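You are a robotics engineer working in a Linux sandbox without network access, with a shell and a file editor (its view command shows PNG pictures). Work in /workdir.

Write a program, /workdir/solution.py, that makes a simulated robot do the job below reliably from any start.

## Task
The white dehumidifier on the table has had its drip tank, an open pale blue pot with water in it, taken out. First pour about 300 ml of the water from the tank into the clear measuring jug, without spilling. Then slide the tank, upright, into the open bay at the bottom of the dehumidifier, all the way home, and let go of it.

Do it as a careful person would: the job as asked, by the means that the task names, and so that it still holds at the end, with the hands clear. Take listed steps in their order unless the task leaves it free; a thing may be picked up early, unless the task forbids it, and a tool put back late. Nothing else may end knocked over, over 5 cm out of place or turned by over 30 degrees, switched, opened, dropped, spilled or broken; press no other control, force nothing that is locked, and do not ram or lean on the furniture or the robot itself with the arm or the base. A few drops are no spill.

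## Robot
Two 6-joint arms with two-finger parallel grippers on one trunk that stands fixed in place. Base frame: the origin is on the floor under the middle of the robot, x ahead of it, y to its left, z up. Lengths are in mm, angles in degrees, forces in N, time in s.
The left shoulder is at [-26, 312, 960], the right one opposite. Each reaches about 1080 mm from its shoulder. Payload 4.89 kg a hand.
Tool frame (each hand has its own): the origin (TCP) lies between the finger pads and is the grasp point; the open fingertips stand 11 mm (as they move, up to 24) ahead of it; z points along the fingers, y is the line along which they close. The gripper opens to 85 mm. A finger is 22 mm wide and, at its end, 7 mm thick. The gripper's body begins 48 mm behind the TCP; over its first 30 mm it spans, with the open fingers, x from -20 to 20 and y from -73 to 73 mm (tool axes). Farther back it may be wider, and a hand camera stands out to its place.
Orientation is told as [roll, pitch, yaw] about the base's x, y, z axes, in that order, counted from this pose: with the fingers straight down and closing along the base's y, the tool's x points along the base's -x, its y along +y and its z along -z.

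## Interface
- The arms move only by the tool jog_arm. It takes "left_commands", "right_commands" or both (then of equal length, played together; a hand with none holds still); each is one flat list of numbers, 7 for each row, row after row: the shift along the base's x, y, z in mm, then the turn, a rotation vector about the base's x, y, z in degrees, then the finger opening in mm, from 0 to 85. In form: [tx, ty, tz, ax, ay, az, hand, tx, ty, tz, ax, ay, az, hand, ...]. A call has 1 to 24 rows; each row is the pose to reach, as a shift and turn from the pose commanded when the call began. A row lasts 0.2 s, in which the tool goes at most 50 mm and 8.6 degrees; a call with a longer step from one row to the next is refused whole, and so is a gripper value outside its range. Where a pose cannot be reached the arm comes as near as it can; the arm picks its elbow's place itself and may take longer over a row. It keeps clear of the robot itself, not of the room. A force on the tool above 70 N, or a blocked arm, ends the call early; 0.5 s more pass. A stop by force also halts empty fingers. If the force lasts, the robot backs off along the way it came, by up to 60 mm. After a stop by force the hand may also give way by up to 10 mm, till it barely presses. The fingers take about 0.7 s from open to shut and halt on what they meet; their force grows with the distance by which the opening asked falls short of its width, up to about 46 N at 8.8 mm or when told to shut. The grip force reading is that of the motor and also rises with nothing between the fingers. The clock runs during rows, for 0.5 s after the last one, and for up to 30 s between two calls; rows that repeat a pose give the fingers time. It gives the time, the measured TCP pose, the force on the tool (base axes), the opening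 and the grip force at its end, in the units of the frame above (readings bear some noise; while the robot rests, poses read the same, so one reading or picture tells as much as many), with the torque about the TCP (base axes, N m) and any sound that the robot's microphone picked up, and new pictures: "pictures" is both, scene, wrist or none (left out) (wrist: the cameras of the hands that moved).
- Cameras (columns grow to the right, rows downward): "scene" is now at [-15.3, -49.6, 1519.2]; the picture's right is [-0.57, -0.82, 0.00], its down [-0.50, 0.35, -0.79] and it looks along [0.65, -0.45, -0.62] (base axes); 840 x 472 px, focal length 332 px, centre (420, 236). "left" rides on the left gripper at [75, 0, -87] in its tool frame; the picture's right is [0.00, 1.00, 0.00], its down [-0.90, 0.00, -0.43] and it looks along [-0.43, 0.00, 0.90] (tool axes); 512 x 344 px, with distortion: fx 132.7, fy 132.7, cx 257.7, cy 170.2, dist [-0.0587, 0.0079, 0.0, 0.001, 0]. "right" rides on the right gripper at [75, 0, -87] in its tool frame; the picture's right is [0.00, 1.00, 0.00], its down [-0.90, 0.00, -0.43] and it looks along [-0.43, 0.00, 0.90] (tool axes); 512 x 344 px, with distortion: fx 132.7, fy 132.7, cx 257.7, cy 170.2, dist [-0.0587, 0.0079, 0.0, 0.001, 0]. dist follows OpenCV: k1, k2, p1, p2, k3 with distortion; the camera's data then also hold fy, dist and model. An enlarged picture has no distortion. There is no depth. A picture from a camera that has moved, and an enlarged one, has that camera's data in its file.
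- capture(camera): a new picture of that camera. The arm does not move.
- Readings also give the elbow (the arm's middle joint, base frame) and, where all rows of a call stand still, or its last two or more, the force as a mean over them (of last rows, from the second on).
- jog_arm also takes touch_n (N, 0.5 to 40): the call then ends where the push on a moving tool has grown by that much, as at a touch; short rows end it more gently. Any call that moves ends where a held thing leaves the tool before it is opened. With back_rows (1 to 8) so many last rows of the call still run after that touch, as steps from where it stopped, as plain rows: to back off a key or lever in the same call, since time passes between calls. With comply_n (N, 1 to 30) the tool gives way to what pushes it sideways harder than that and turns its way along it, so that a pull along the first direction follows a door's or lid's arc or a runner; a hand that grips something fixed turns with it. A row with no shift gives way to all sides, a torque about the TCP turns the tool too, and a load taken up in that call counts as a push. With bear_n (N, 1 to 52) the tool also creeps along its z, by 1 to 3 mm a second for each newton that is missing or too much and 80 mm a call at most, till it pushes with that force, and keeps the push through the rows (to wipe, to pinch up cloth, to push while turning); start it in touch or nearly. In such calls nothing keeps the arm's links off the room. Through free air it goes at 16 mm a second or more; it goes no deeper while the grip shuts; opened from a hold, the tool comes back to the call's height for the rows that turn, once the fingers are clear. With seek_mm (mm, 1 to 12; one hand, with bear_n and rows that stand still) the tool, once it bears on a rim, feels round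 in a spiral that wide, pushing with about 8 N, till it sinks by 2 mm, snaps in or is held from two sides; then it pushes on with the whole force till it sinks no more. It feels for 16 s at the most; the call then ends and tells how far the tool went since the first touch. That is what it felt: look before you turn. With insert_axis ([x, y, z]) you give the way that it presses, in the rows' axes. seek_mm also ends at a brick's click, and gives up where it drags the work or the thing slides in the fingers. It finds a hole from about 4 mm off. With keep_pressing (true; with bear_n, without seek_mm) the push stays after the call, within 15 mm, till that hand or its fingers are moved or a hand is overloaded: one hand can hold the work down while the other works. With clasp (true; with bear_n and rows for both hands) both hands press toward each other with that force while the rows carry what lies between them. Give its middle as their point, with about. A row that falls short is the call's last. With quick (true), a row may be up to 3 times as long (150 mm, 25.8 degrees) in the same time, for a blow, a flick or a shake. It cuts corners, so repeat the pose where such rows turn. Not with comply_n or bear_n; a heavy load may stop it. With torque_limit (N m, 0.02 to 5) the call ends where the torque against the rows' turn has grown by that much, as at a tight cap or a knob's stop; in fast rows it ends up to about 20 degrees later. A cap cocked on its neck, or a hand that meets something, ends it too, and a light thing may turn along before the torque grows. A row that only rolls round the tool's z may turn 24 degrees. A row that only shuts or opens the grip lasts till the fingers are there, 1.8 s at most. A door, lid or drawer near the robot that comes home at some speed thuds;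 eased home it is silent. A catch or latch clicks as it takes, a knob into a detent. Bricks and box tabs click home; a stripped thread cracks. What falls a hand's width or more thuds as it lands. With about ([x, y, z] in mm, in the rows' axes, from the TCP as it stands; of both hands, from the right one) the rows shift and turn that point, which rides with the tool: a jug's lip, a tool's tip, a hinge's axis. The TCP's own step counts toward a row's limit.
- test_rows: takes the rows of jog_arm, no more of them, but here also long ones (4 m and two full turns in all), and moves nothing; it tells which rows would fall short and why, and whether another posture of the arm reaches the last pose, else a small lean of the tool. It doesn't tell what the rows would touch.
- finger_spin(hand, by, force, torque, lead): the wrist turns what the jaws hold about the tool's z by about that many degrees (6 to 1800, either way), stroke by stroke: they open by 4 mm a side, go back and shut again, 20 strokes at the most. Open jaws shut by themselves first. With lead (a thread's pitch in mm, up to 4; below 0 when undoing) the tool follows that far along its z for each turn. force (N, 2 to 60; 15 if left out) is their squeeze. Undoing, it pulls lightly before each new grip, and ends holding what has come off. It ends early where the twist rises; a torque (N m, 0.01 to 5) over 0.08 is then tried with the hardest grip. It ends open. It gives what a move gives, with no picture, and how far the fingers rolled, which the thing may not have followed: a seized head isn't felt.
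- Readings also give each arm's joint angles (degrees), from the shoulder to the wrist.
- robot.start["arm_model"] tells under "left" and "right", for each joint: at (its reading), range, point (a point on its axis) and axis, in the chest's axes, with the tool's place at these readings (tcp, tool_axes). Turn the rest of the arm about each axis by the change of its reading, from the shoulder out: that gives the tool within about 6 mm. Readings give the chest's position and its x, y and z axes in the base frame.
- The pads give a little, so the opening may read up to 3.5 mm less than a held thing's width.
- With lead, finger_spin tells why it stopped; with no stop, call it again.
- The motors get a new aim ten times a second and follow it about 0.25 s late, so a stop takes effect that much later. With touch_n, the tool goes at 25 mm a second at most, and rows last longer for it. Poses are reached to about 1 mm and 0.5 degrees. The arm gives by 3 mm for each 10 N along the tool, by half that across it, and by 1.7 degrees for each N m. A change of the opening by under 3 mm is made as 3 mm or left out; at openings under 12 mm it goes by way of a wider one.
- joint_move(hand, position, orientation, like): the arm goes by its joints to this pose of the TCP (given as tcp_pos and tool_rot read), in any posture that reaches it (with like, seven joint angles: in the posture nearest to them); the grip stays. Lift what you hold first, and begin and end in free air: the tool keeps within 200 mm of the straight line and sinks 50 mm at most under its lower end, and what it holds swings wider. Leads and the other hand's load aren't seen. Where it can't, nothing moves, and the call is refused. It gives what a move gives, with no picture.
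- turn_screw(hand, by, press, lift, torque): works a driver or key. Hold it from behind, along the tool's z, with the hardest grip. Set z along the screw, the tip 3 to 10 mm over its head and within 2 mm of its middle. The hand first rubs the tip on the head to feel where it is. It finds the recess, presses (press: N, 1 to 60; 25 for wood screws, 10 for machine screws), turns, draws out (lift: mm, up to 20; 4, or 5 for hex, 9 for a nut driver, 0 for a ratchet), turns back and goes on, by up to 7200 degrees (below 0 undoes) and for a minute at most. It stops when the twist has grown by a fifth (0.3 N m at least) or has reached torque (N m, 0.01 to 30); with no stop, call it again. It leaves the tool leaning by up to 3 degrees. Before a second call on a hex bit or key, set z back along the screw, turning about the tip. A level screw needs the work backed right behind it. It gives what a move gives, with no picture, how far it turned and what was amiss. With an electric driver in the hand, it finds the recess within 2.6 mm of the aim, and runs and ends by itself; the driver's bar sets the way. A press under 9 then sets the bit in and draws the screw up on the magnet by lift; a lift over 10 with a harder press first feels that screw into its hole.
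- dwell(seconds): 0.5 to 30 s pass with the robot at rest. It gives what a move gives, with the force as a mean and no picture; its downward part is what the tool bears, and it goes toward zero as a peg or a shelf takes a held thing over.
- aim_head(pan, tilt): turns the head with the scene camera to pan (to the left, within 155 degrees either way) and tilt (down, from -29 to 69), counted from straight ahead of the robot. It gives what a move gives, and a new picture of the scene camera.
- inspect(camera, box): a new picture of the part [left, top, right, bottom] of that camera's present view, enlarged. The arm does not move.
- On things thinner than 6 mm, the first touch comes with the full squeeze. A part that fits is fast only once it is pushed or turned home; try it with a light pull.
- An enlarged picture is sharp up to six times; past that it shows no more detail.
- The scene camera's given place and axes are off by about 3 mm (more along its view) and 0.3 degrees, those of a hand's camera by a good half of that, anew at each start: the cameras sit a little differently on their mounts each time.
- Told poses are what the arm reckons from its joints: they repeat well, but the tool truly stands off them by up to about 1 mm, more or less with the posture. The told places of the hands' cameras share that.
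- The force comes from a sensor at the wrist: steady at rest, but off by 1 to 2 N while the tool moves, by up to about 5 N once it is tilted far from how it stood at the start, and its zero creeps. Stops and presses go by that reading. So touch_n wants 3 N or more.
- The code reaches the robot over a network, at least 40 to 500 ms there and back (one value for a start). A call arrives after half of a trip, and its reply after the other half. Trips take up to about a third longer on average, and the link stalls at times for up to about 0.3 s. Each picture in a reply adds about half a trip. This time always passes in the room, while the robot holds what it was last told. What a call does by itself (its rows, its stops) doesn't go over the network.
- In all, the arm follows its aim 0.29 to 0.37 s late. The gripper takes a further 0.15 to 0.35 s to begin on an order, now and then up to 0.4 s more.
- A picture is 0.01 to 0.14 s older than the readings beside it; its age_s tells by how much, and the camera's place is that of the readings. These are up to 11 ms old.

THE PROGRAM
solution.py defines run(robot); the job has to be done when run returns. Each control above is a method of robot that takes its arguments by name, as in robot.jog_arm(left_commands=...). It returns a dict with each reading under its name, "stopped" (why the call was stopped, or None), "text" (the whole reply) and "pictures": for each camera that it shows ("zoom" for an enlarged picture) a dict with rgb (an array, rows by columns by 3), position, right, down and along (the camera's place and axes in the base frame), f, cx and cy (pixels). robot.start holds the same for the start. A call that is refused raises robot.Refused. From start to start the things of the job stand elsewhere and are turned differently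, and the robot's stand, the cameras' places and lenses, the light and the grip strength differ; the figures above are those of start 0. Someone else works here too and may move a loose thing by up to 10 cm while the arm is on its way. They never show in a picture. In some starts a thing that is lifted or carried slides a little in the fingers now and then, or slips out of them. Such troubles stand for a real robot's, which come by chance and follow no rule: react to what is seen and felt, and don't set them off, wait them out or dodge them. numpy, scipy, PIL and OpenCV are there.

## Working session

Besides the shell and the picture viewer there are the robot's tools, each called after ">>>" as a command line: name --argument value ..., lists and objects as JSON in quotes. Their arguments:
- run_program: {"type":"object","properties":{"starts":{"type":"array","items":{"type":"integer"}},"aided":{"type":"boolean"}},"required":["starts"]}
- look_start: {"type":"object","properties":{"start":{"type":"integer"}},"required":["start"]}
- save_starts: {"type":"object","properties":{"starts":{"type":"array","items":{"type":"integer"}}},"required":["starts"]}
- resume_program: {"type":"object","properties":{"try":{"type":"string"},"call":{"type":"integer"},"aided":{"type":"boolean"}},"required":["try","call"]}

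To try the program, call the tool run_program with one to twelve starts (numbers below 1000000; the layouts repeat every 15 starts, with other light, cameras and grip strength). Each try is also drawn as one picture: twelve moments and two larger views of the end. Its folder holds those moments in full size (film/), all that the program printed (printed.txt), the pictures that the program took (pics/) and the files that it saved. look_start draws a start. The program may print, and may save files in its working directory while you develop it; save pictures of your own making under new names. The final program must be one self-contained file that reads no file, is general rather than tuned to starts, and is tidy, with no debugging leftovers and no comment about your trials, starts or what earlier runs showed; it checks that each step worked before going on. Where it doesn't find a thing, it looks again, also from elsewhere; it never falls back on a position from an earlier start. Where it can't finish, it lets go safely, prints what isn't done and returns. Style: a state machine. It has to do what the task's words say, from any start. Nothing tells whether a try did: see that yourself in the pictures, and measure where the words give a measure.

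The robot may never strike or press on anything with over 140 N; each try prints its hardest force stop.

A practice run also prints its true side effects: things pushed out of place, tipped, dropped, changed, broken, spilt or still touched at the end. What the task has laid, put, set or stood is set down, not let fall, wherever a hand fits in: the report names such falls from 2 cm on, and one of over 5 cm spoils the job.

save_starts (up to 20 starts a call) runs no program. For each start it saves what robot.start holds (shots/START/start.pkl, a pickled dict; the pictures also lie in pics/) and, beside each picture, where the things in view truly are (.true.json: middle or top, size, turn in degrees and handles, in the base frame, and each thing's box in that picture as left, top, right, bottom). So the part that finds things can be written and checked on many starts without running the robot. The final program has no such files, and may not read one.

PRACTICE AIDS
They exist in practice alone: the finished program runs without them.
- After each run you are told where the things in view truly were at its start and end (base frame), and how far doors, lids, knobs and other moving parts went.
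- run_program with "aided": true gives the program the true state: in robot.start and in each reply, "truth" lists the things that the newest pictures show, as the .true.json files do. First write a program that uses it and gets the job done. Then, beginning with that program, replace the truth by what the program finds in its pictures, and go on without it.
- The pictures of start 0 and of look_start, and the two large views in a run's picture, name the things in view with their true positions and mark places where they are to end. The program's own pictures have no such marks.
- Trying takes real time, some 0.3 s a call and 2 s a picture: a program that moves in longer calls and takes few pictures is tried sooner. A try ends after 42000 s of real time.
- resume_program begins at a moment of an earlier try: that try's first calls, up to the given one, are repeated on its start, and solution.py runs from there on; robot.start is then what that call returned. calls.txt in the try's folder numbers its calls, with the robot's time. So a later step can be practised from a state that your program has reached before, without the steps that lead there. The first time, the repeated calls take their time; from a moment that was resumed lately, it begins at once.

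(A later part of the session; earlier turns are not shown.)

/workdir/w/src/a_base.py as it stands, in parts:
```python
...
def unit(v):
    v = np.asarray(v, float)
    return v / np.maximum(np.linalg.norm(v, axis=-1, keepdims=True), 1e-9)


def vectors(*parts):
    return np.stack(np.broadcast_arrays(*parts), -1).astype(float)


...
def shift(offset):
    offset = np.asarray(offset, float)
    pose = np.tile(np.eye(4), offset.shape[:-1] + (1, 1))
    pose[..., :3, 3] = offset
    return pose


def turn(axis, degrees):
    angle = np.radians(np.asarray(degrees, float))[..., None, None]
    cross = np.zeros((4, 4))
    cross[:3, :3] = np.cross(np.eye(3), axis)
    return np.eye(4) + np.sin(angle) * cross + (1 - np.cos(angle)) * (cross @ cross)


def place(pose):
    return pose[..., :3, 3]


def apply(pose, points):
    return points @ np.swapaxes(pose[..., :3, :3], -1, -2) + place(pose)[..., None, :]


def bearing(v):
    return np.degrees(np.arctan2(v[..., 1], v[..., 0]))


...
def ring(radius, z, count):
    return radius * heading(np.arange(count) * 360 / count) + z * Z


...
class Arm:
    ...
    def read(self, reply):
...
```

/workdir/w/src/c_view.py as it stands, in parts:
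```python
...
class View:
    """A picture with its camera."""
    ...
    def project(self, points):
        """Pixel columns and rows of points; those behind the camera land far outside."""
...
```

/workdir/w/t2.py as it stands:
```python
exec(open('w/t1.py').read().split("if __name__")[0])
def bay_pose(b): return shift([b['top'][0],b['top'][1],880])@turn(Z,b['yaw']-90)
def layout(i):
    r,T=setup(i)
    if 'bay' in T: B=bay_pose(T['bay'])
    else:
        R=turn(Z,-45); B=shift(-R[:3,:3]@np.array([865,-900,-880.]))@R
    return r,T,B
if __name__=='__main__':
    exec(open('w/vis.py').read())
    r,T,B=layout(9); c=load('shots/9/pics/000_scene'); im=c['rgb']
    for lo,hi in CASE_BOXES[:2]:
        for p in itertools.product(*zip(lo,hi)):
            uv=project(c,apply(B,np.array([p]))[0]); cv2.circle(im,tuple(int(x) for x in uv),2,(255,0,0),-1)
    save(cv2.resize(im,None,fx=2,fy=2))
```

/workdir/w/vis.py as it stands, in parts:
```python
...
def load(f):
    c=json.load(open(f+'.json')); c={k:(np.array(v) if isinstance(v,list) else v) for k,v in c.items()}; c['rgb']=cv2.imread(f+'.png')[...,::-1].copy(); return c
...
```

```bash
cd /workdir; cat w/src/e_job.py w/src/z_dev1.py
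```

```text
# --------------------------------------------------------------------------------- the job

SURVEY_JOINTS = np.array([-40.0, -22.0, 65.0, 75.0, 90.0, 0.0])
DRAIN, DRAIN_SECONDS = 0.0034, 6.0


def excess_for(ml):
    """How far (ml) the tank must be tilted past what it keeps for this much to run out in one pour."""
    ml = max(ml, 0.0)
    return (ml + np.sqrt(ml * ml + 4 * ml / (DRAIN * (DRAIN_SECONDS + 1.5)))) / 2


class Job:
    """The state machine: each state does one step, checks it and returns the next state."""

    def __init__(self, robot):
        self.robot = robot
        self.arms = [Arm(robot, "left"), Arm(robot, "right")]
        self.cameras = {arm: Camera(robot, arm) for arm in self.arms}
        self.room = Room(self.arms)
        self.arm = None         # the arm that does the work
        self.hold = None        # the tool's pose in the tank's frame while it holds the tank
        self.water = None       # ml in the tank
        self.poured = 0.0
        self.pour_done = False
        self.home = False

    def run(self):
        state, troubles = self.survey, 0
        while state:
            try:
                state = state()
            except (Trouble, self.robot.Refused) as trouble:
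                troubles += 1
                print(f"{state.__name__}: {trouble}")
                state = self.recover if troubles < 3 else None

    # Moves

    @property
    def tank_pose(self):
        return self.arm.pose @ np.linalg.inv(self.hold)

    def travel(self, arm, goal, **options):
        arm.follow(plan_travel(self.room, arm, goal, **options))

    def carry(self, way):
        self.arm.follow(way @ self.hold, mm=18, degrees=4.5)

    def view_from(self, target, eye, leeway=120):
        pose = plan_view(self.room, self.arm, target, eye, leeway)
        if pose is None:
            raise Trouble("found no place to look from")
        self.travel(self.arm, pose)

    # States

    def pick(self):
        arm, room = self.arm, self.room
        for lean, sense in itertools.product((28, 22), (1, -1)):
            hold = pinch(lean, sense)
            entry = plan_entry(room, arm, hold)
            if entry is None:
                continue
            self.onward = before_bay(room, entry)
            pose = plan_pinch(room, arm, hold)
            if pose is not None:
                break
        else:
            raise Trouble("found no way to take the tank")
        self.travel(arm, shift(HOVER * Z) @ pose)
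        arm.grip(PINCH_OPENING)
        empty = arm.weigh(shift(HOVER * Z) @ pose, 3)
        expected = room.tank
        self.sight_tank()
        if length(room.tank - expected) > 25:
            return self.pick
        pose = shift(room.tank - expected) @ pose
        arm.follow(shift(40 * Z) @ pose, mm=15)
        if arm.follow(pose, mm=10, touch=8):
            raise Trouble("the fingers met something on the way down")
        self.shot("astride")
        arm.grip(0)
        if not 2 < arm.opening < 14:
            raise Trouble("the fingers did not catch the tank's wall")
        self.hold = hold
        lifted = shift(CARRY_HEIGHT * Z) @ pose
        arm.follow(lifted, mm=12)
        self.water = (arm.weigh(lifted, 3) - empty - TANK_WEIGHT) * ML_PER_N
        self.check_hold()
        return self.enter_bay if self.pour_done else self.pour

    def pour(self):
        arm, room = self.arm, self.room
        *plan, way = plan_pour(room, arm, self.hold, self.water, self.onward)
        self.carry(plan_glance(room, arm, self.hold, way[-1]))
        self.sight_jug()
        *plan, way = plan_pour(room, arm, self.hold, self.water, self.onward)
        self.note("plan", plan, room.in_bay_frame(place(way[-1])))
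        onset = tilt_keeping(self.water)

        def tilted(*tilts):
            steps = np.append(np.arange(tilts[0], tilts[-1], 2 * np.sign(tilts[-1] - tilts[0]) or 1), tilts[-1])
            return pouring(room.jug, *plan, steps, onset)

        self.carry(way)
        self.check_hold()
        ready = onset - 12
        arm.follow(tilted(0, ready) @ self.hold, mm=10, degrees=2)
        self.check_hold()
        self.sight_jug()
        scale = tilted(ready)[0] @ self.hold
        full = arm.weigh(scale, 8) + self.poured / ML_PER_N
        share, lag = 0.6, 1.0
        while self.poured < WANTED_ML - 12:
            tilt = tilt_keeping(self.water - excess_for(share * (WANTED_ML - self.poured))) + lag
            brink = min(tilt_keeping(self.water) - 2, tilt)
            arm.follow(tilted(ready, brink) @ self.hold, degrees=1.2)
            arm.follow(tilted(brink, tilt) @ self.hold, degrees=0.25)
            self.note("pouring", tilt)
            arm.rest(DRAIN_SECONDS - 2)
            arm.follow(tilted(tilt, ready)[:-1] @ self.hold, degrees=2)
            arm.follow(scale)
            before, self.poured = self.poured, (full - arm.weigh(scale, 8)) * ML_PER_N
            gone = self.poured - before
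            lag = tilt - tilt_keeping(self.water - excess_for(gone))
            self.water -= gone
            self.note("poured", tilt, lag)
            share = 1.0
        self.pour_done = True
        arm.follow(tilted(ready, 0) @ self.hold, mm=10, degrees=2.5)
        return self.enter_bay

    def enter_bay(self):
        arm, room = self.arm, self.room
        self.check_hold()
        entry = plan_entry(room, arm, self.hold)
        if entry is None:
            raise Trouble("found no way into the bay")
        self.note("plan entry", room.in_bay_frame(place(entry)), bearing((np.linalg.inv(room.bay) @ entry)[:3, 0]), arm.inverse(entry @ self.hold)[0])
        outside = shift(RUN_UP * room.bay[:3, 0]) @ entry
        self.carry(plan_carry(room, arm, self.hold, [before_bay(room, entry)], 0)[1])
        self.check_hold()
        arm.follow(outside @ self.hold, mm=12)
        if arm.follow(entry @ self.hold, mm=10, touch=8):
            raise Trouble("the tank met something on its way into the bay")
        self.check_hold()
        if not arm.follow(shift(-16 * Z) @ entry @ self.hold, mm=2, touch=4):
            raise Trouble("the tank found no floor in the bay")
        room.tank = place(self.tank_pose)
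        arm.grip(PINCH_OPENING)
        self.hold = None
        back = shift(22 * Z) @ arm.pose @ shift(-35 * Z)
        arm.follow([back, shift(50 * room.bay[:3, 0] + 10 * Z) @ back], mm=10)
        return self.push

    def push(self):
        arm, room = self.arm, self.room
        self.sight_tank()
        path = plan_push(room, arm)
        if path is None:
            raise Trouble("found no way to push the tank")
        arm.grip(85)
        self.travel(arm, path[0], low=True)
        self.note("before push")
        touched = arm.follow(path[1:], mm=6, touch=10)
        self.note("pushed", touched, room.in_bay_frame(place(arm.pose)), room.in_bay_frame(place(path[-1])))
        arm.follow(shift(110 * room.bay[:3, 0]) @ arm.pose, mm=15)
        return self.finish

    def recover(self):
        return None


import pickle,time
np.set_printoptions(precision=1,suppress=True,linewidth=200)
class Spy:
    def __init__(s,robot):
        s.r=robot; s.start=robot.start; s.Refused=robot.Refused; s.T={}; s.n=0; s.job=None; s.tag=''; s.data=[]; s.times=[]; s.last=None; s.rel=None; s.take(robot.start,'start')
    def take(s,r,name):
        s.time=r.get('time',getattr(s,'time',0))
        new={t['name'].split()[-1]:t for t in r.get('truth',[])}
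        for k in ('tank','jug'):
            if k in new and k in s.T:
                d=np.array(new[k]['centre'])-s.T[k]['centre']
                held=s.job and s.job.hold is not None
                if length(d)>3 and not(k=='tank' and held): print(f'  !! call {s.n} {name} t={s.time} {k} moved',d,new[k]['yaw']-s.T[k]['yaw'],'tilt',new[k]['tilt'])
        s.T.update(new); s.new=new
        if s.job and s.job.hold is not None and 'tank' in new:
            a=s.job.arm; 'time' in r and a.read(r); rel=(np.array(new['tank']['centre'])-place(a.pose))@a.pose[:3,:3]
            if s.rel is None or length(rel-s.rel)>2.5: print(f'  ~~ call {s.n} {name} t={s.time} in hand',rel,'tilt',new['tank']['tilt'],round(float(tilt_of(s.job.tank_pose)),1),'open',a.opening); s.rel=rel
        elif s.job and s.job.hold is None: s.rel=None
        extra={k:v for k,v in r.items() if not k.startswith(('left_','right_','chest','head','truth','pictures','text','time','stopped','arm_model')) and 'allow a turn' not in k and k!='taken' and 'of its own' not in k}
        if extra or r.get('stopped'): print(f'  .. call {s.n} {name} t={s.time}',extra,r.get('stopped'))
        for cam,p in (r.get('pictures') or {}).items():
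            q=dict(p); q['rgb']=cv2.imencode('.png',np.asarray(p['rgb']))[1]
            s.data.append(dict(tag=s.tag,cam=cam,n=s.n,pic=q,truth=dict(s.T),seen=list(new),hold=s.job and s.job.hold,arm=s.job and s.job.arm and s.job.arm.name,joints=s.job and {a.name:(a.joints,a.opening,a.pose) for a in s.job.arms}))
    def __getattr__(s,name):
        def call(**kw):
            t0=time.time(); r=getattr(s.r,name)(**kw); s.n+=1; s.times.append((s.n,name,r.get('time'),round(time.time()-t0,1))); s.take(r,name); return r
        return call
class Dev(Job):
    def true(s):
        T=s.robot.T; room=s.room
        if 'jug' in T:
            c=np.array(T['jug']['centre']); h=unit((np.array(T['jug']['handles'][0])-c)*[1,1,0]); room.jug=shift(c-10.5*h+72.5*Z)@turn(Z,bearing(h))
        if 'bay' in T: b=T['bay']; room.bay=shift([b['top'][0],b['top'][1],880])@turn(Z,b['yaw']-90)
        room.tank=np.array(T['tank']['centre'])+80*Z
    def shot(s,tag,target=None,radius=0,arm=None):
        s.robot.tag=tag; c=s.cameras[arm or s.arm]
        return c.wide() if target is None else c.close(target,radius)
    def note(s,*a):
        k=s.robot.T['tank']; print(f'call {s.robot.n} t={s.arm.time}',*a,'water',round(s.water or 0),'poured',round(s.poured),'true tilt',k['tilt'],'tank',s.room.in_bay_frame(np.array(k['centre'])),'load',s.arm.load)
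        if a[0] in('pouring',): s.shot('pouring')
    def survey(s):
        room=s.room
        for a in s.arms[::-1] if abs(s.arms[0].pose[1,3])<abs(s.arms[1].pose[1,3]) else s.arms:
            s.travel(a,a.forward(SURVEY_JOINTS)[0])
        for a in s.arms: s.shot('survey',arm=a)
        tank=np.array(s.robot.T['tank']['centre'])
        s.arm=arm=min(s.arms,key=lambda a:length(a.pan-tank))
        s.shot('far tank',tank,160); s.shot('far case',tank+80*Z,520); s.robot.tag='scene'; s.robot.capture(camera='scene')
        s.true(); jug=room.jug; room.jug=None
        out=room.bay[:3,0]; toward=unit((arm.pan-place(room.bay))*[1,1,0])
        front=apply(room.bay,np.array([[85.,0,230]]))[0]
        for k,d in enumerate((unit(out+.6*toward),unit(.25*out+toward))):
            s.view_from(front,front+450*d+170*Z,160); s.shot('case',front,330)
        mid=(room.tank+arm.pan)/2; mid[2]=room.table; side=np.cross(Z,unit((room.tank-arm.pan)*[1,1,0]))
        for k in (1,-1):
            s.view_from(mid,mid+k*120*side+520*Z,160); s.shot('table'); s.shot('table zoom',mid,380)
        room.jug=jug; j=place(jug)
        s.view_from(j,j+260*Z); s.shot('jug top',j-30*Z,130)
        s.true(); s.note('surveyed')
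        return s.pick
    def sight_tank(s):
        s.shot('tank',s.room.tank,130); s.true(); s.was=s.room.tank; s.note('tank seen')
    def sight_jug(s):
        s.shot('jug wide'); s.shot('jug',place(s.room.jug)-50*Z,130); s.true(); s.room.tank=s.was
    def check_hold(s):
        s.shot('hold'); s.note('hold','open',s.arm.opening)
    def finish(s):
        s.true(); j=place(s.room.jug); s.arm.follow(shift(60*Z)@s.arm.pose)
        c=s.room.tank-70*Z; out=s.room.bay[:3,0]; toward=unit((s.arm.pan-place(s.room.bay))*[1,1,0])
        s.view_from(c,c+330*out+140*Z); s.shot('home',c,170)
        d=bearing(s.arm.pan-j); t=j-105*Z
        s.view_from(t,t-300*out+130*Z,160); s.shot('level',t+25*Z,110)
def run(robot):
    spy=Spy(robot); job=Dev(spy); spy.job=job
    try: job.run()
    finally: pickle.dump(spy.data,open('data.pkl','wb')); open('times.txt','w').write('\n'.join(map(str,spy.times)))
```

```bash
cd /workdir; cat w/vis.py w/sheet.py; cat w/fake.py; ls runs; ls keep; ls shots | head -50; python3 -c "
import pickle
d=pickle.load(open('data/018_1.pkl','rb'))
for e in d: print(e['n'],e['tag'],e['cam'],e['seen'],e['arm'])
print(d[-1]['truth'])
print({k:v for k,v in d[-1]['pic'].items() if k!='rgb'})
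"
```

```text
import json
def load(f):
    c=json.load(open(f+'.json')); c={k:(np.array(v) if isinstance(v,list) else v) for k,v in c.items()}; c['rgb']=cv2.imread(f+'.png')[...,::-1].copy(); return c
def project(c,P):
    d=np.asarray(P,float)-c['position']; z=d@c['along']; z=np.where(z>1,z,np.nan); x=d@c['right']/z; y=d@c['down']/z
    if 'dist' in c:
        k1,k2,p1,p2,k3=c['dist']; r2=x*x+y*y; k=1+k1*r2+k2*r2*r2+k3*r2**3
        x,y=x*k+2*p1*x*y+p2*(r2+2*x*x),y*k+p1*(r2+2*y*y)+2*p2*x*y
    return np.stack([c['cx']+c['f']*x,c['cy']+c.get('fy',c['f'])*y],-1)
def rect(c,o,a,b,ra,rb,s=1.,grid=50):
    A=np.arange(ra[0],ra[1],s);Bb=np.arange(rb[1],rb[0],-s)
    P=o+A[None,:,None]*a+Bb[:,None,None]*b; uv=np.nan_to_num(project(c,P),nan=-9).astype(np.float32)-.5
    im=cv2.remap(c['rgb'],uv[...,0],uv[...,1],cv2.INTER_CUBIC)
    if grid:
        for x in range(int(np.ceil(ra[0]/grid)*grid),int(ra[1]),grid):
            im[::4,int((x-ra[0])/s)]=(255,0,0); cv2.putText(im,str(x),(int((x-ra[0])/s),12),0,.35,(255,255,0),1)
        for y in range(int(np.ceil(rb[0]/grid)*grid)+grid*(rb[0]%grid==0),int(rb[1]),grid):
            im[int((rb[1]-y)/s),::4]=(255,0,0); cv2.putText(im,str(y),(0,int((rb[1]-y)/s)),0,.35,(255,255,0),1)
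    return im
def save(im,f='w/a.png'): cv2.imwrite(f,np.ascontiguousarray(im[...,::-1]))
import sys,cv2,glob,numpy as np
d=sys.argv[1]; sel=sys.argv[2:]
fs=sorted(glob.glob(d+'/pics/*.png'))
if sel: fs=[f for f in fs if any(int(f.split('/')[-1][:3])==int(k) for k in sel)]
else: fs=[f for f in fs if not f.split('/')[-1].startswith('000')]
ims=[]
for f in fs:
    a=cv2.imread(f); s=min(512/a.shape[1],346/a.shape[0]); a=cv2.resize(a,None,fx=s,fy=s,interpolation=cv2.INTER_AREA); b=np.zeros((346,512,3),np.uint8); b[:a.shape[0],:a.shape[1]]=a[:346,:512]
    cv2.putText(b,f.split('/')[-1][:-4],(5,18),0,.6,(0,255,255),2); ims.append(b)
while len(ims)%3: ims.append(np.zeros_like(ims[0]))
cv2.imwrite('w/a.png',np.vstack([np.hstack(ims[i:i+3]) for i in range(0,len(ims),3)]))
"""kinematic stand-in robot, to shake out planning bugs without the simulator"""
import sys,pickle,json,numpy as np
exec(open('w/t2.py').read().split("if __name__=='__main__':\n    exec")[0])
class Fake:
    class Refused(Exception): pass
    def __init__(s,i):
        r,T,B=layout(i); s.start=dict(r.start); s.B=B; T['bay']=dict(name='x bay',top=list(place(B)+30*Z),yaw=float(bearing(B[:3,1]))); s.T=T
        s.start['truth']=[dict(t) for t in T.values()]; s.arms={n:Arm(r,n) for n in('left','right')}; s.t=0; s.held=None; s.water=500.; s.tank=shift(np.array(T['tank']['centre'])+80*Z)
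    def reply(s):
        r={'time':round(s.t,1),'stopped':None}; s.T['tank']['centre']=list(apply(s.tank,-80*Z[None])[0]); s.T['tank']['tilt']=round(float(tilt_of(s.tank)))
        for n,a in s.arms.items():
            r[n+'_tcp_pos']=list(place(a.pose)); r[n+'_tool_rot']=list(Rotation.from_matrix(a.pose[:3,:3]@np.diag([-1.,1,-1])).as_euler('xyz',degrees=True))
            r[n+'_joint angles']=list(np.insert(a.inverse(a.pose)[0],2,0)); r[n+'_opening']=a.opening; r[n+'_force']=[0,0,-(1.2+s.water*.00981)*(s.held is not None)]
        r['truth']=[dict(t) for t in s.T.values()]; return r
    def flow(s,dt):
        e=max(0,s.water-np.interp(tilt_of(s.tank),TILTS,KEPT)); s.water-=e-e/(1+.0034*dt*e); s.t+=dt
    def jog_arm(s,pictures=None,touch_n=None,**kw):
        (k,v),=kw.items(); a=s.arms[k.split('_')[0]]; v=np.reshape(v,(-1,7)); assert len(v)<=24; p0=a.pose.copy(); stop=None
        for row in v:
            P=shift(place(p0)+row[:3]); P[:3,:3]=Rotation.from_rotvec(row[3:6],degrees=True).as_matrix()@p0[:3,:3]
            assert length(place(P)-place(a.pose))<50 and angle_between(P,a.pose)<8.6
            assert a.inverse(P)[1]>-4,a.inverse(P)
            a.pose=P
            if row[6]==0 and s.held is None: s.held=np.linalg.inv(P)@s.tank
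            if row[6]>0: s.held=None
            a.opening=6.5 if row[6]==0 else row[6]
            if s.held is not None: s.tank=P@s.held
            s.flow(.2)
            l=(place(s.tank)-place(s.B))@s.B[:3,:3]; m=(place(P)-place(s.B))@s.B[:3,:3]
            if touch_n and s.held is not None and l[0]<85 and l[2]<189: stop='touch'; break
            if touch_n and a.opening==85 and m[0]<52: s.tank=s.B@shift([-10,0,190]); stop='touch'; break
        s.flow(.8); r=s.reply(); r['stopped']=stop; return r
    def dwell(s,seconds): s.flow(seconds); return s.reply()
    def capture(s,camera): return {'pictures':{camera:s.start['pictures'][camera]},'truth':s.reply()['truth']}
    def inspect(s,camera,box): return {'pictures':{'zoom':s.start['pictures'][camera]},'truth':s.reply()['truth']}
if __name__=='__main__':
    import io,contextlib,os,runpy
    sol=runpy.run_path('solution.py'); robots=[(i,Fake(int(i))) for i in sys.argv[1:]]; os.chdir('/tmp')
    for i,f in robots:
        o=io.StringIO(); t0=time.time()
        with contextlib.redirect_stdout(o): sol['run'](f)
        L=o.getvalue().split('\n'); print(i,round(f.t),round(f.water),round(time.time()-t0),[l for l in L if l and not l.startswith(('  ','call')) or 'plan' in l])
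004_start11
005_start11
006_start11
007_start11
008_start11
009_start11
010_start11
011_start11
012_start11
013_start11
014_start0
014_start1
014_start11
015_start0
016_start0
017_start0
018_start1
018_start11
018_start13
018_start14
018_start2
018_start3
018_start4
018_start5
018_start6
018_start7
018_start8
018_start9
013
0
1
10
11
12
13
14
15
16
17
18
19
2
20
21
22
23
24
25
26
27
28
29
3
39
4
42
43
44
5
54
6
7
8
9
0  scene ['tank', 'jug', 'bay'] None
0  right ['tank', 'jug', 'bay'] None
0  left ['tank', 'jug', 'bay'] None
3 survey left ['tank', 'jug', 'bay'] None
4 survey right ['tank', 'jug', 'bay'] None
5 far tank zoom ['tank', 'jug', 'bay'] right
6 far case zoom ['tank', 'jug', 'bay'] right
7 scene scene ['tank', 'jug', 'bay'] right
9 case zoom ['tank', 'jug', 'bay', 'fan', 'dial'] right
11 case zoom ['tank', 'jug', 'bay', 'fan', 'dial'] right
13 table right ['tank', 'jug', 'bay'] right
14 table zoom zoom ['tank', 'jug', 'bay'] right
16 table right ['tank', 'jug', 'bay'] right
17 table zoom zoom ['tank', 'jug', 'bay'] right
19 jug top zoom ['tank', 'jug', 'bay', 'towel', 'board', 'roller'] right
25 tank zoom ['tank', 'jug', 'bay', 'roller', 'fan', 'dial'] right
28 astride right ['tank', 'jug', 'bay', 'roller', 'fan', 'dial'] right
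34 hold right ['tank', 'jug', 'bay', 'roller', 'fan', 'dial'] right
36 jug wide right ['tank', 'jug', 'bay', 'roller'] right
37 jug zoom ['tank', 'jug', 'bay', 'roller'] right
39 hold right ['tank', 'jug', 'bay', 'roller'] right
42 hold right ['tank', 'jug', 'bay', 'roller'] right
43 jug wide right ['tank', 'jug', 'bay', 'roller'] right
44 jug right ['tank', 'jug', 'bay', 'roller'] right
56 pouring right ['tank', 'jug', 'bay'] right
72 pouring right ['tank', 'jug', 'bay'] right
85 hold right ['tank', 'jug', 'bay', 'roller'] right
88 hold right ['tank', 'jug', 'bay', 'dial', 'fan', 'dehumidifier', 'roller', 'button', 'scale', 'cap'] right
91 hold right ['tank', 'jug', 'bay', 'dial', 'dehumidifier', 'fan', 'button', 'scale', 'roller', 'pod', 'tub'] right
95 tank zoom ['tank', 'jug', 'bay', 'dial', 'fan', 'dehumidifier', 'button', 'roller', 'scale'] right
102 home zoom ['tank', 'jug', 'bay', 'dial', 'fan', 'dehumidifier', 'button', 'roller'] right
104 level zoom ['tank', 'jug', 'bay', 'roller'] right
{'tank': {'name': 'dehumidifier tank', 'centre': [1082.0, -191.0, 990.0], 'size': [150.0, 146.0, 160.0], 'yaw': 123.0, 'tilt': 0, 'foot_top_z': [910.0, 1070.0]}, 'jug': {'name': 'measuring jug', 'centre': [404.0, -634.0, 952.0], 'size': [173.0, 120.0, 145.0], 'yaw': 131.0, 'tilt': 0, 'foot_top_z': [880.0, 1025.0], 'handles': [[351.0, -573.0, 960.0]]}, 'bay': {'name': 'dehumidifier bay', 'top': [1071.0, -201.0, 910.0], 'size': [300.0, 170.0], 'yaw': -45.0}, 'fan': {'name': 'dehumidifier fan', 'centre': [958.0, -215.0, 1270.0], 'moves': 'turns', 'axis': [-0.71, -0.71, 0.0], 'pivot': [958.0, -215.0, 1270.0], 'now': -0.0, 'shut_open': [0.0, 360.0]}, 'dial': {'name': 'dehumidifier dial', 'centre': [1067.0, -333.0, 1245.0], 'handles': [[1062.0, -338.0, 1245.0]], 'moves': 'turns', 'axis':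 [0.71, 0.71, 0.0], 'pivot': [1075.0, -325.0, 1245.0], 'now': 0.0, 'shut_open': [0.0, 120.0]}, 'towel': {'name': 'tea towel', 'centre': [569.0, -918.0, 891.0], 'corners': [[598.0, -710.0, 891.0], [342.0, -942.0, 891.0], [520.0, -1127.0, 891.0], [775.0, -896.0, 891.0]], 'top_z': 893.0, 'own_corners': [[342.0, -942.0, 891.0], [520.0, -1127.0, 891.0], [775.0, -896.0, 891.0], [598.0, -710.0, 891.0]], 'lies_open': 1.0}, 'board': {'name': 'pressing board', 'centre': [566.0, -919.0, 885.0], 'size': [300.0, 420.0, 10.0], 'yaw': -45.0, 'tilt': 0, 'foot_top_z': [880.0, 890.0]}, 'roller': {'name': 'lint roller', 'centre': [778.0, -622.0, 906.0], 'size': [217.0, 51.0, 51.0], 'yaw': -45.0, 'tilt': 0, 'foot_top_z': [880.0, 931.0], 'handles': [[738.0, -582.0, 906.0]]}, 'dehumidifier': {'name': 'dehumidifier', 'centre': [1096.0, -176.0, 1130.0], 'size': [340.0, 240.0, 500.0], 'yaw': -45.0, 'tilt': 0, 'foot_top_z': [880.0, 1380.0]}, 'scale': {'name': 'laundry scale', 'centre': [1216.0, -622.0, 889.0], 'size': [170.0, 220.0, 18.0], 'yaw': -135.0, 'tilt': 0, 'foot_top_z': [880.0, 898.0]}, 'cap': {'name': 'detergent bottle cap', 'centre': [870.0, -841.0, 1068.0], 'size': [40.0, 39.0, 22.0], 'yaw': -135.0, 'tilt': 0, 'foot_top_z': [1057.0, 1079.0]}, 'button': {'name': 'laundry scale tare button', 'centre': [1117.0, -600.0, 899.0], 'handles': [[1117.0, -600.0, 901.0]], 'moves': 'slides', 'axis': [0.0, 0.0, -1.0], 'now': -0.0, 'shut_open': [0.0, 2.0]}, 'bottle': {'name': 'detergent bottle', 'centre': [870.0, -841.0, 977.0], 'size': [80.0, 78.0, 195.0], 'yaw': -135.0, 'tilt': 0, 'foot_top_z': [880.0, 1075.0]}, 'pod': {'name': 'laundry pod', 'centre': [1349.0, -504.0, 893.0], 'size': [42.0, 38.0, 17.0], 'yaw': -45.0, 'tilt': 0, 'foot_top_z': [884.0, 901.0]}, 'tub': {'name': 'pod tub', 'centre':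 [1400.0, -452.0, 910.0], 'size': [210.0, 160.0, 60.0], 'yaw': 45.0, 'tilt': 0, 'foot_top_z': [880.0, 940.0]}, 'cord': {'name': 'dehumidifier cord', 'centre': [1318.0, 40.0, 893.0], 'corners': [[1337.0, 180.0, 890.0], [1245.0, 202.0, 903.0], [1253.0, -161.0, 940.0], [1266.0, -154.0, 924.0]], 'top_z': 940.0}, 'tester': {'name': 'battery tester', 'centre': [1400.0, -56.0, 903.0], 'size': [150.0, 100.0, 47.0], 'yaw': -135.0, 'tilt': 0, 'foot_top_z': [880.0, 927.0]}}
{'position': array([ 622.7, -430.7, 1050.5]), 'right': array([-0.0512, -0.4837,  0.8738]), 'down': array([-0.4046,  0.8099,  0.4246]), 'along': array([-0.9131, -0.3318, -0.2372]), 'f': 443.8, 'cx': 224.6, 'cy': 379.6, 'age_s': 0.089}
```

```bash
cd /workdir; cat > w/ds.py <<'EOF'
import pickle,glob,cv2,numpy as np,sys,time
np.set_printoptions(precision=1,suppress=True,linewidth=200)
def dataset(pat='*'):
    out={}
    for f in sorted(glob.glob(f'data/{pat}.pkl'),key=lambda f:(f.split('_')[0],int(f.split('_')[1][:-4]))):
        out[f[5:-4]]=pickle.load(open(f,'rb'))
    return out
def pic(e):
    p=dict(e['pic']); p['rgb']=cv2.imdecode(p['rgb'],1); return p
def sheet(ims,labels=None,cols=4,w=512,h=346,f='w/a.png'):
    out=[]
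    for k,a in enumerate(ims):
        s=min(w/a.shape[1],h/a.shape[0]); a=cv2.resize(np.ascontiguousarray(a),None,fx=s,fy=s,interpolation=cv2.INTER_AREA if s<1 else cv2.INTER_CUBIC)
        if a.ndim==2: a=np.dstack([a]*3)
        b=np.zeros((h,w,3),np.uint8); b[:a.shape[0],:a.shape[1]]=a[:h,:w]
        if labels: cv2.putText(b,str(labels[k]),(5,16),0,.5,(255,255,0),2)
        out.append(b)
    while len(out)%cols: out.append(np.zeros_like(out[0]))
    cv2.imwrite(f,np.vstack([np.hstack(out[i:i+cols]) for i in range(0,len(out),cols)])[...,::-1])
if __name__=='__main__':
    D=dataset(sys.argv[3] if len(sys.argv)>3 else '*'); ims=[];L=[]
    for k,d in D.items():
        es=[e for e in d if e['tag']==sys.argv[1]]
        if len(sys.argv)>2 and sys.argv[2]!='all': i=int(sys.argv[2]); es=es[i:i+1 or None]
        for e in es: ims.append(pic(e)['rgb']); L.append(f"{k} {e['n']}")
    sheet(ims,L)
EOF
python3 w/ds.py level
```

```text
(no output)
```

View /workdir/w/a.png

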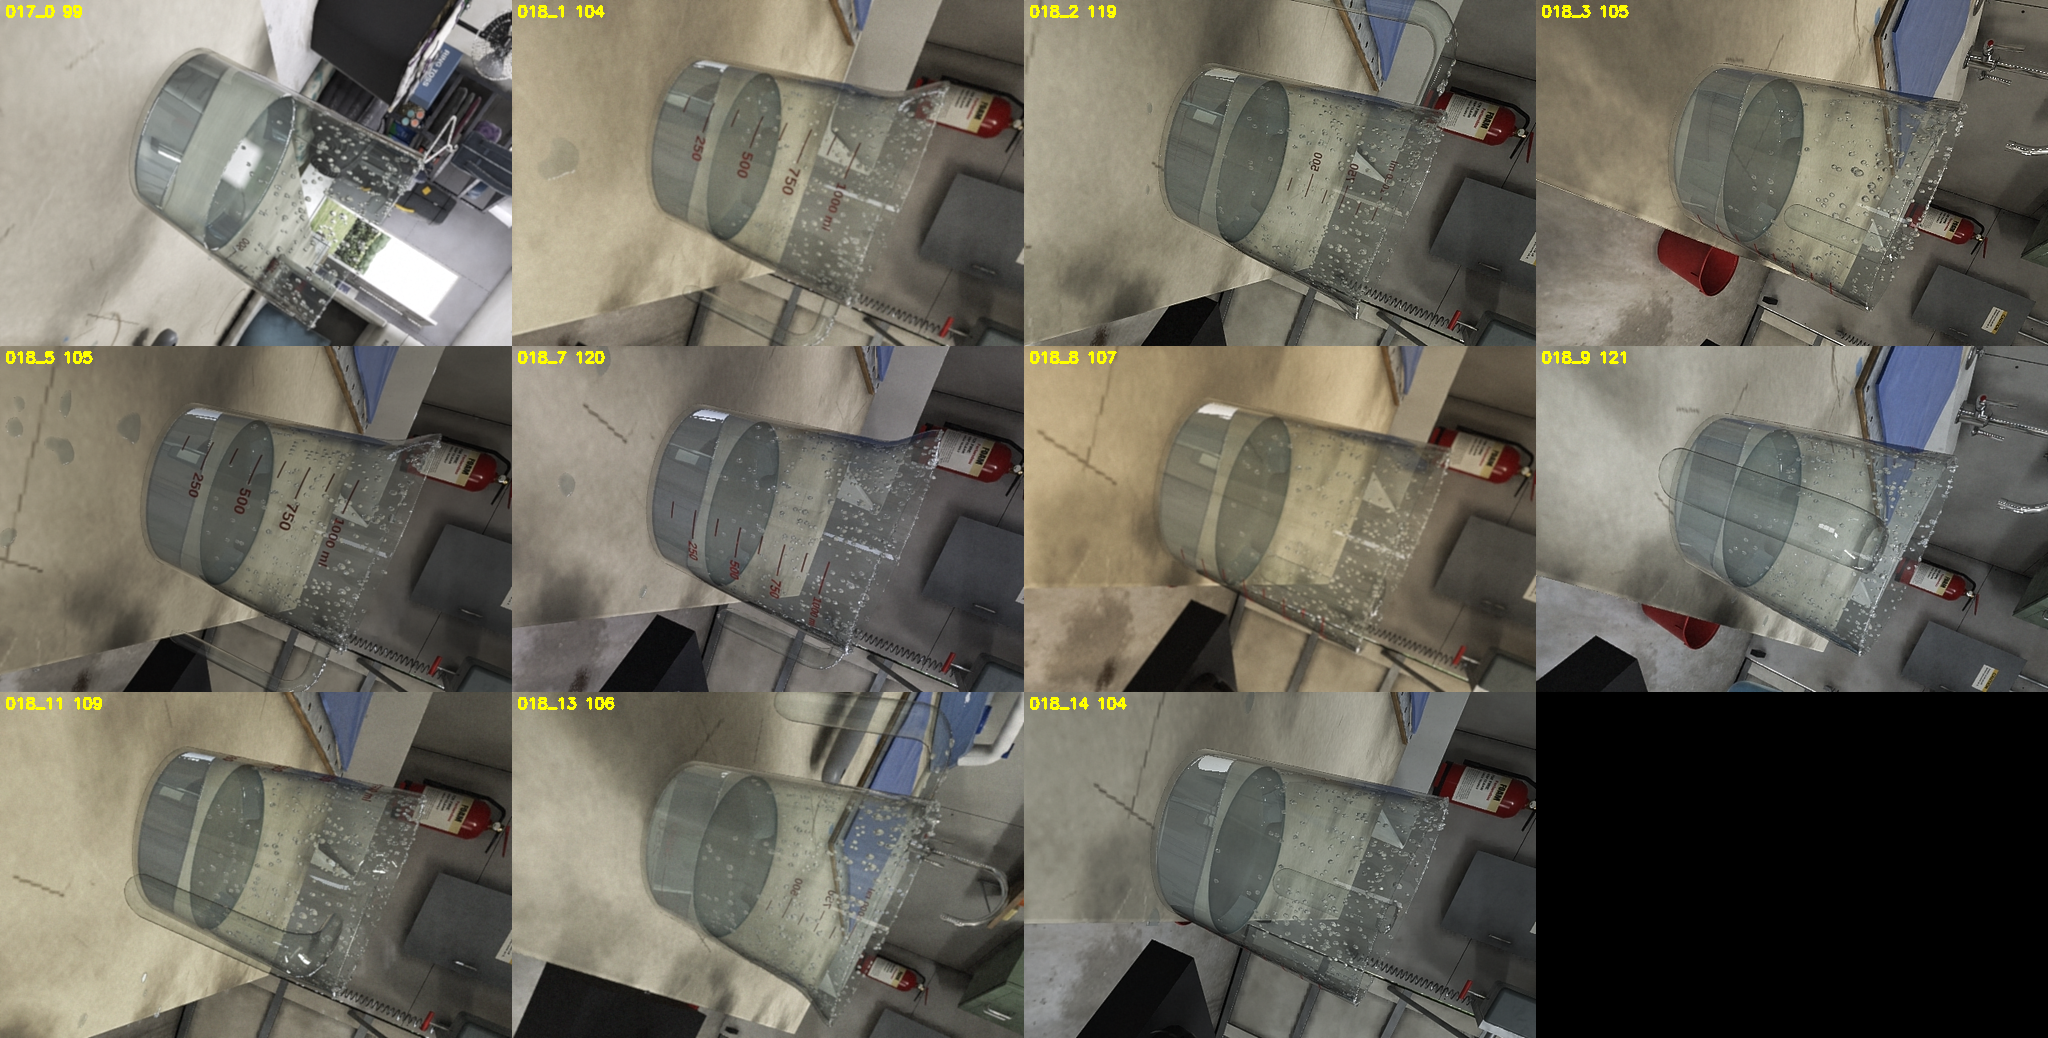

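```bash
cd /workdir; cat > w/v1.py <<'EOF'
exec(open('w/ds.py').read().split("if __name__")[0])
for f in 'a_base b_plan c_view'.split(): exec(open(f'w/src/{f}.py').read())
def truths(e):
    T=e['truth']; out={}
    if 'jug' in T:
        c=np.array(T['jug']['centre']); h=unit((np.array(T['jug']['handles'][0])-c)*[1,1,0]); out['jug']=shift(c-10.5*h+72.5*Z)@turn(Z,bearing(h))
    if 'bay' in T: b=T['bay']; out['bay']=shift([b['top'][0],b['top'][1],880])@turn(Z,b['yaw']-90)
    if 'tank' in T: out['tank']=np.array(T['tank']['centre'])+80*Z
    return out
def plane(view,pose,ra,rb,s=1.):
    a,b=np.meshgrid(np.arange(ra[0],ra[1],s),np.arange(rb[1],rb[0],-s))
    uv=view.project(apply(pose,vectors(a,b,0).reshape(-1,3))).reshape(a.shape+(2,)).astype(np.float32)
    return cv2.remap(view.rgb,uv[...,0],uv[...,1],cv2.INTER_CUBIC)
def draw(im,view,pts,col=(255,0,0),s=1):
    for p in view.project(np.reshape(pts,(-1,3))):
        x,y=np.round((p+.5)*s-.5).astype(int) if np.abs(p).max()<1e5 else (-1,-1)
        if 0<=x<im.shape[1] and 0<=y<im.shape[0]: im[y,x]=col
EOF
cat > w/t.py <<'EOF'
exec(open('w/v1.py').read())
D=dataset(); ims=[];L=[]
for k in ('018_1','018_5','018_7'):
    d=D[k]; e=[e for e in d if e['tag']=='level'][0]; T=truths(e); j=place(T['jug'])
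    P=T['bay'].copy(); P[:2,3]=j[:2]
    for e in [x for x in d if x['tag']=='table zoom']+[x for x in d if x['tag']=='jug wide'][:1]+[e]:
        ims.append(plane(View(pic(e)),P,(-300,120),(-140,200),.8)); L.append(k+e['tag'])
sheet(ims,L,h=420)
EOF
python3 w/t.py
```

```text
(no output)
```

View /workdir/w/a.png

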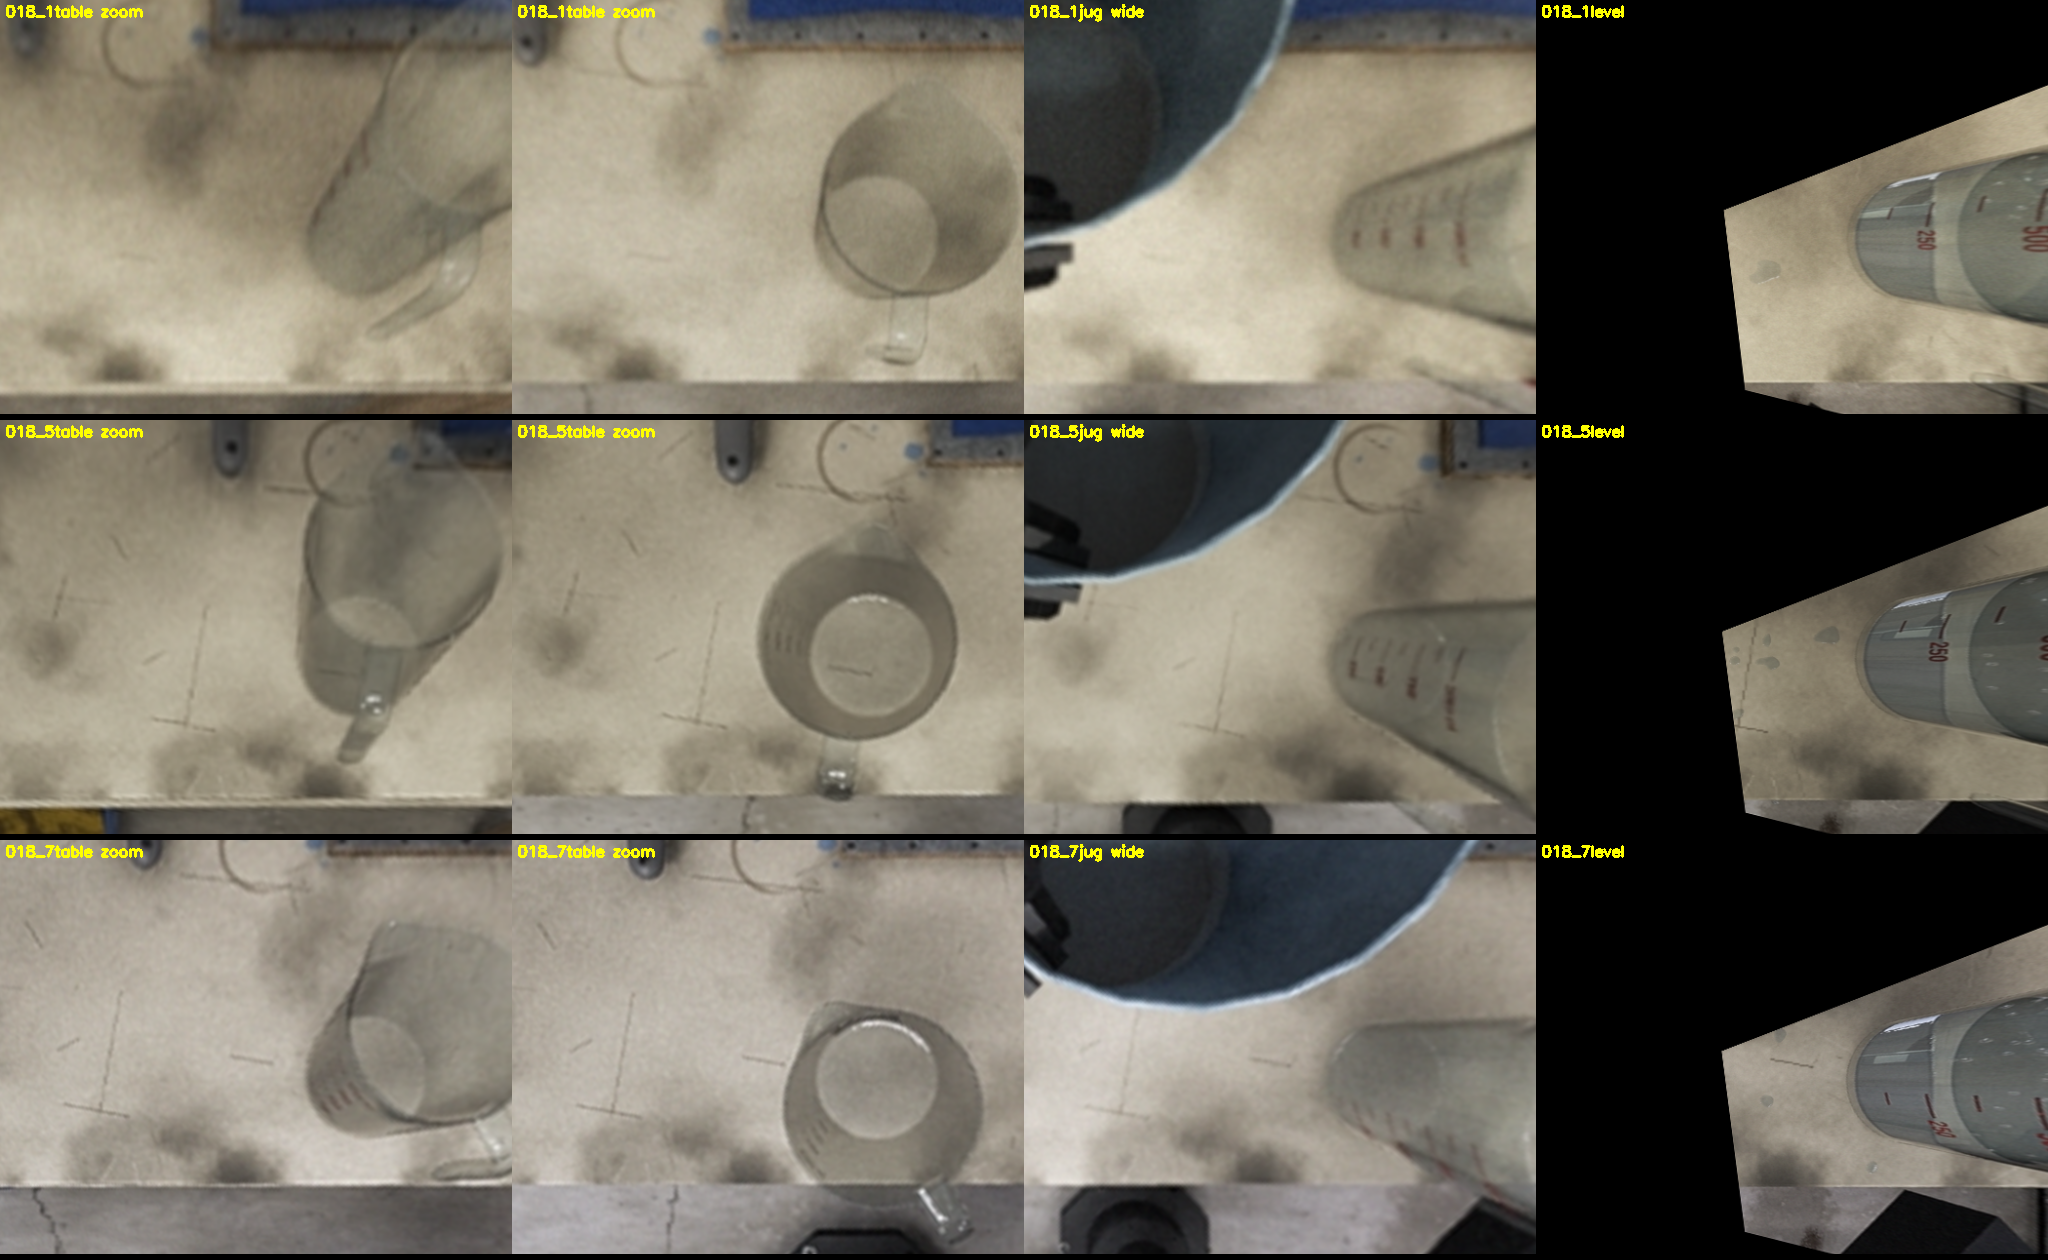

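```bash
cd /workdir; cat > w/t.py <<'EOF'
exec(open('w/v1.py').read())
from scipy.optimize import minimize
D=dataset(); ims=[];L=[]
for k,d in D.items():
    es=[e for e in d if e['tag']=='level']
    if not es: continue
    e=es[0]; T=truths(e); j=place(T['jug']); v=View(pic(e)); g=cv2.GaussianBlur(v.rgb.astype(np.float32)[...,0],(0,0),1)
    def circ(p,dr=0): return np.array([j[0]+p[1],j[1]+p[2],880+p[0]])+ring(49.3+p[0]*.055+dr,0,120)
    def s(p):
        a=v.project(circ(p)); t=np.roll(a,-1,0)-np.roll(a,1,0); n=unit(t[:,::-1]*[1,-1]); n*=np.sign(((a-a.mean(0))*n).sum(1))[:,None]
        f=lambda x: map_coordinates(g,x.T[::-1],order=1)
        return -np.mean(np.clip(f(a+2*n)-f(a-2*n),-15,15))
    best=min(((s(p),p) for p in itertools.product(np.arange(30,56,1.),(-3,0,3),(-3,0,3))))[1]
    r=minimize(s,np.array(best)+.01,method='Nelder-Mead',options=dict(initial_simplex=np.array(best)+np.vstack([np.zeros(3),np.eye(3)])))
    print(k,r.x,round(r.fun,1),'ml',round(300+(r.x[0]-41.5)*8.4), [l for l in open(f'runs/{k.replace("_","_start")}/printed.txt') if 'poured ' in l][-1].split('water')[1][:20])
    im=v.rgb.copy(); draw(im,v,circ(r.x)); ims.append(im); L.append(k)
sheet(ims,L)
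EOF
python3 w/t.py; cp w/a.png w/b.png; python3 w/ds.py pouring 0
```

```text
017_0 [55.2  0.1  3.3] -5.5 ml 415  36 poured 436 true 
018_1 [47.   2.2 -2.7] -15.0 ml 347  76 poured 314 true 
018_2 [42.5 -6.5 -4.7] -14.9 ml 308  126 poured 292 true
018_3 [41.8 -3.5 -3.7] -14.6 ml 302  96 poured 310 true 
018_5 [45.9 -4.3 -9.3] -14.9 ml 337  159 poured 313 true
018_7 [42.5 -3.5 -7.2] -14.2 ml 308  166 poured 305 true
018_8 [42.2  1.  -5. ] -13.4 ml 306  195 poured 295 true
018_9 [39.  10.1 -8. ] -14.7 ml 279  135 poured 323 true
018_11 [41.3  3.1 -5.1] -15.0 ml 299  158 poured 314 true
018_13 [41.6 -4.   2.6] -14.9 ml 301  179 poured 331 true
018_14 [41.   2.3  0.9] -12.7 ml 296  113 poured 309 true
```

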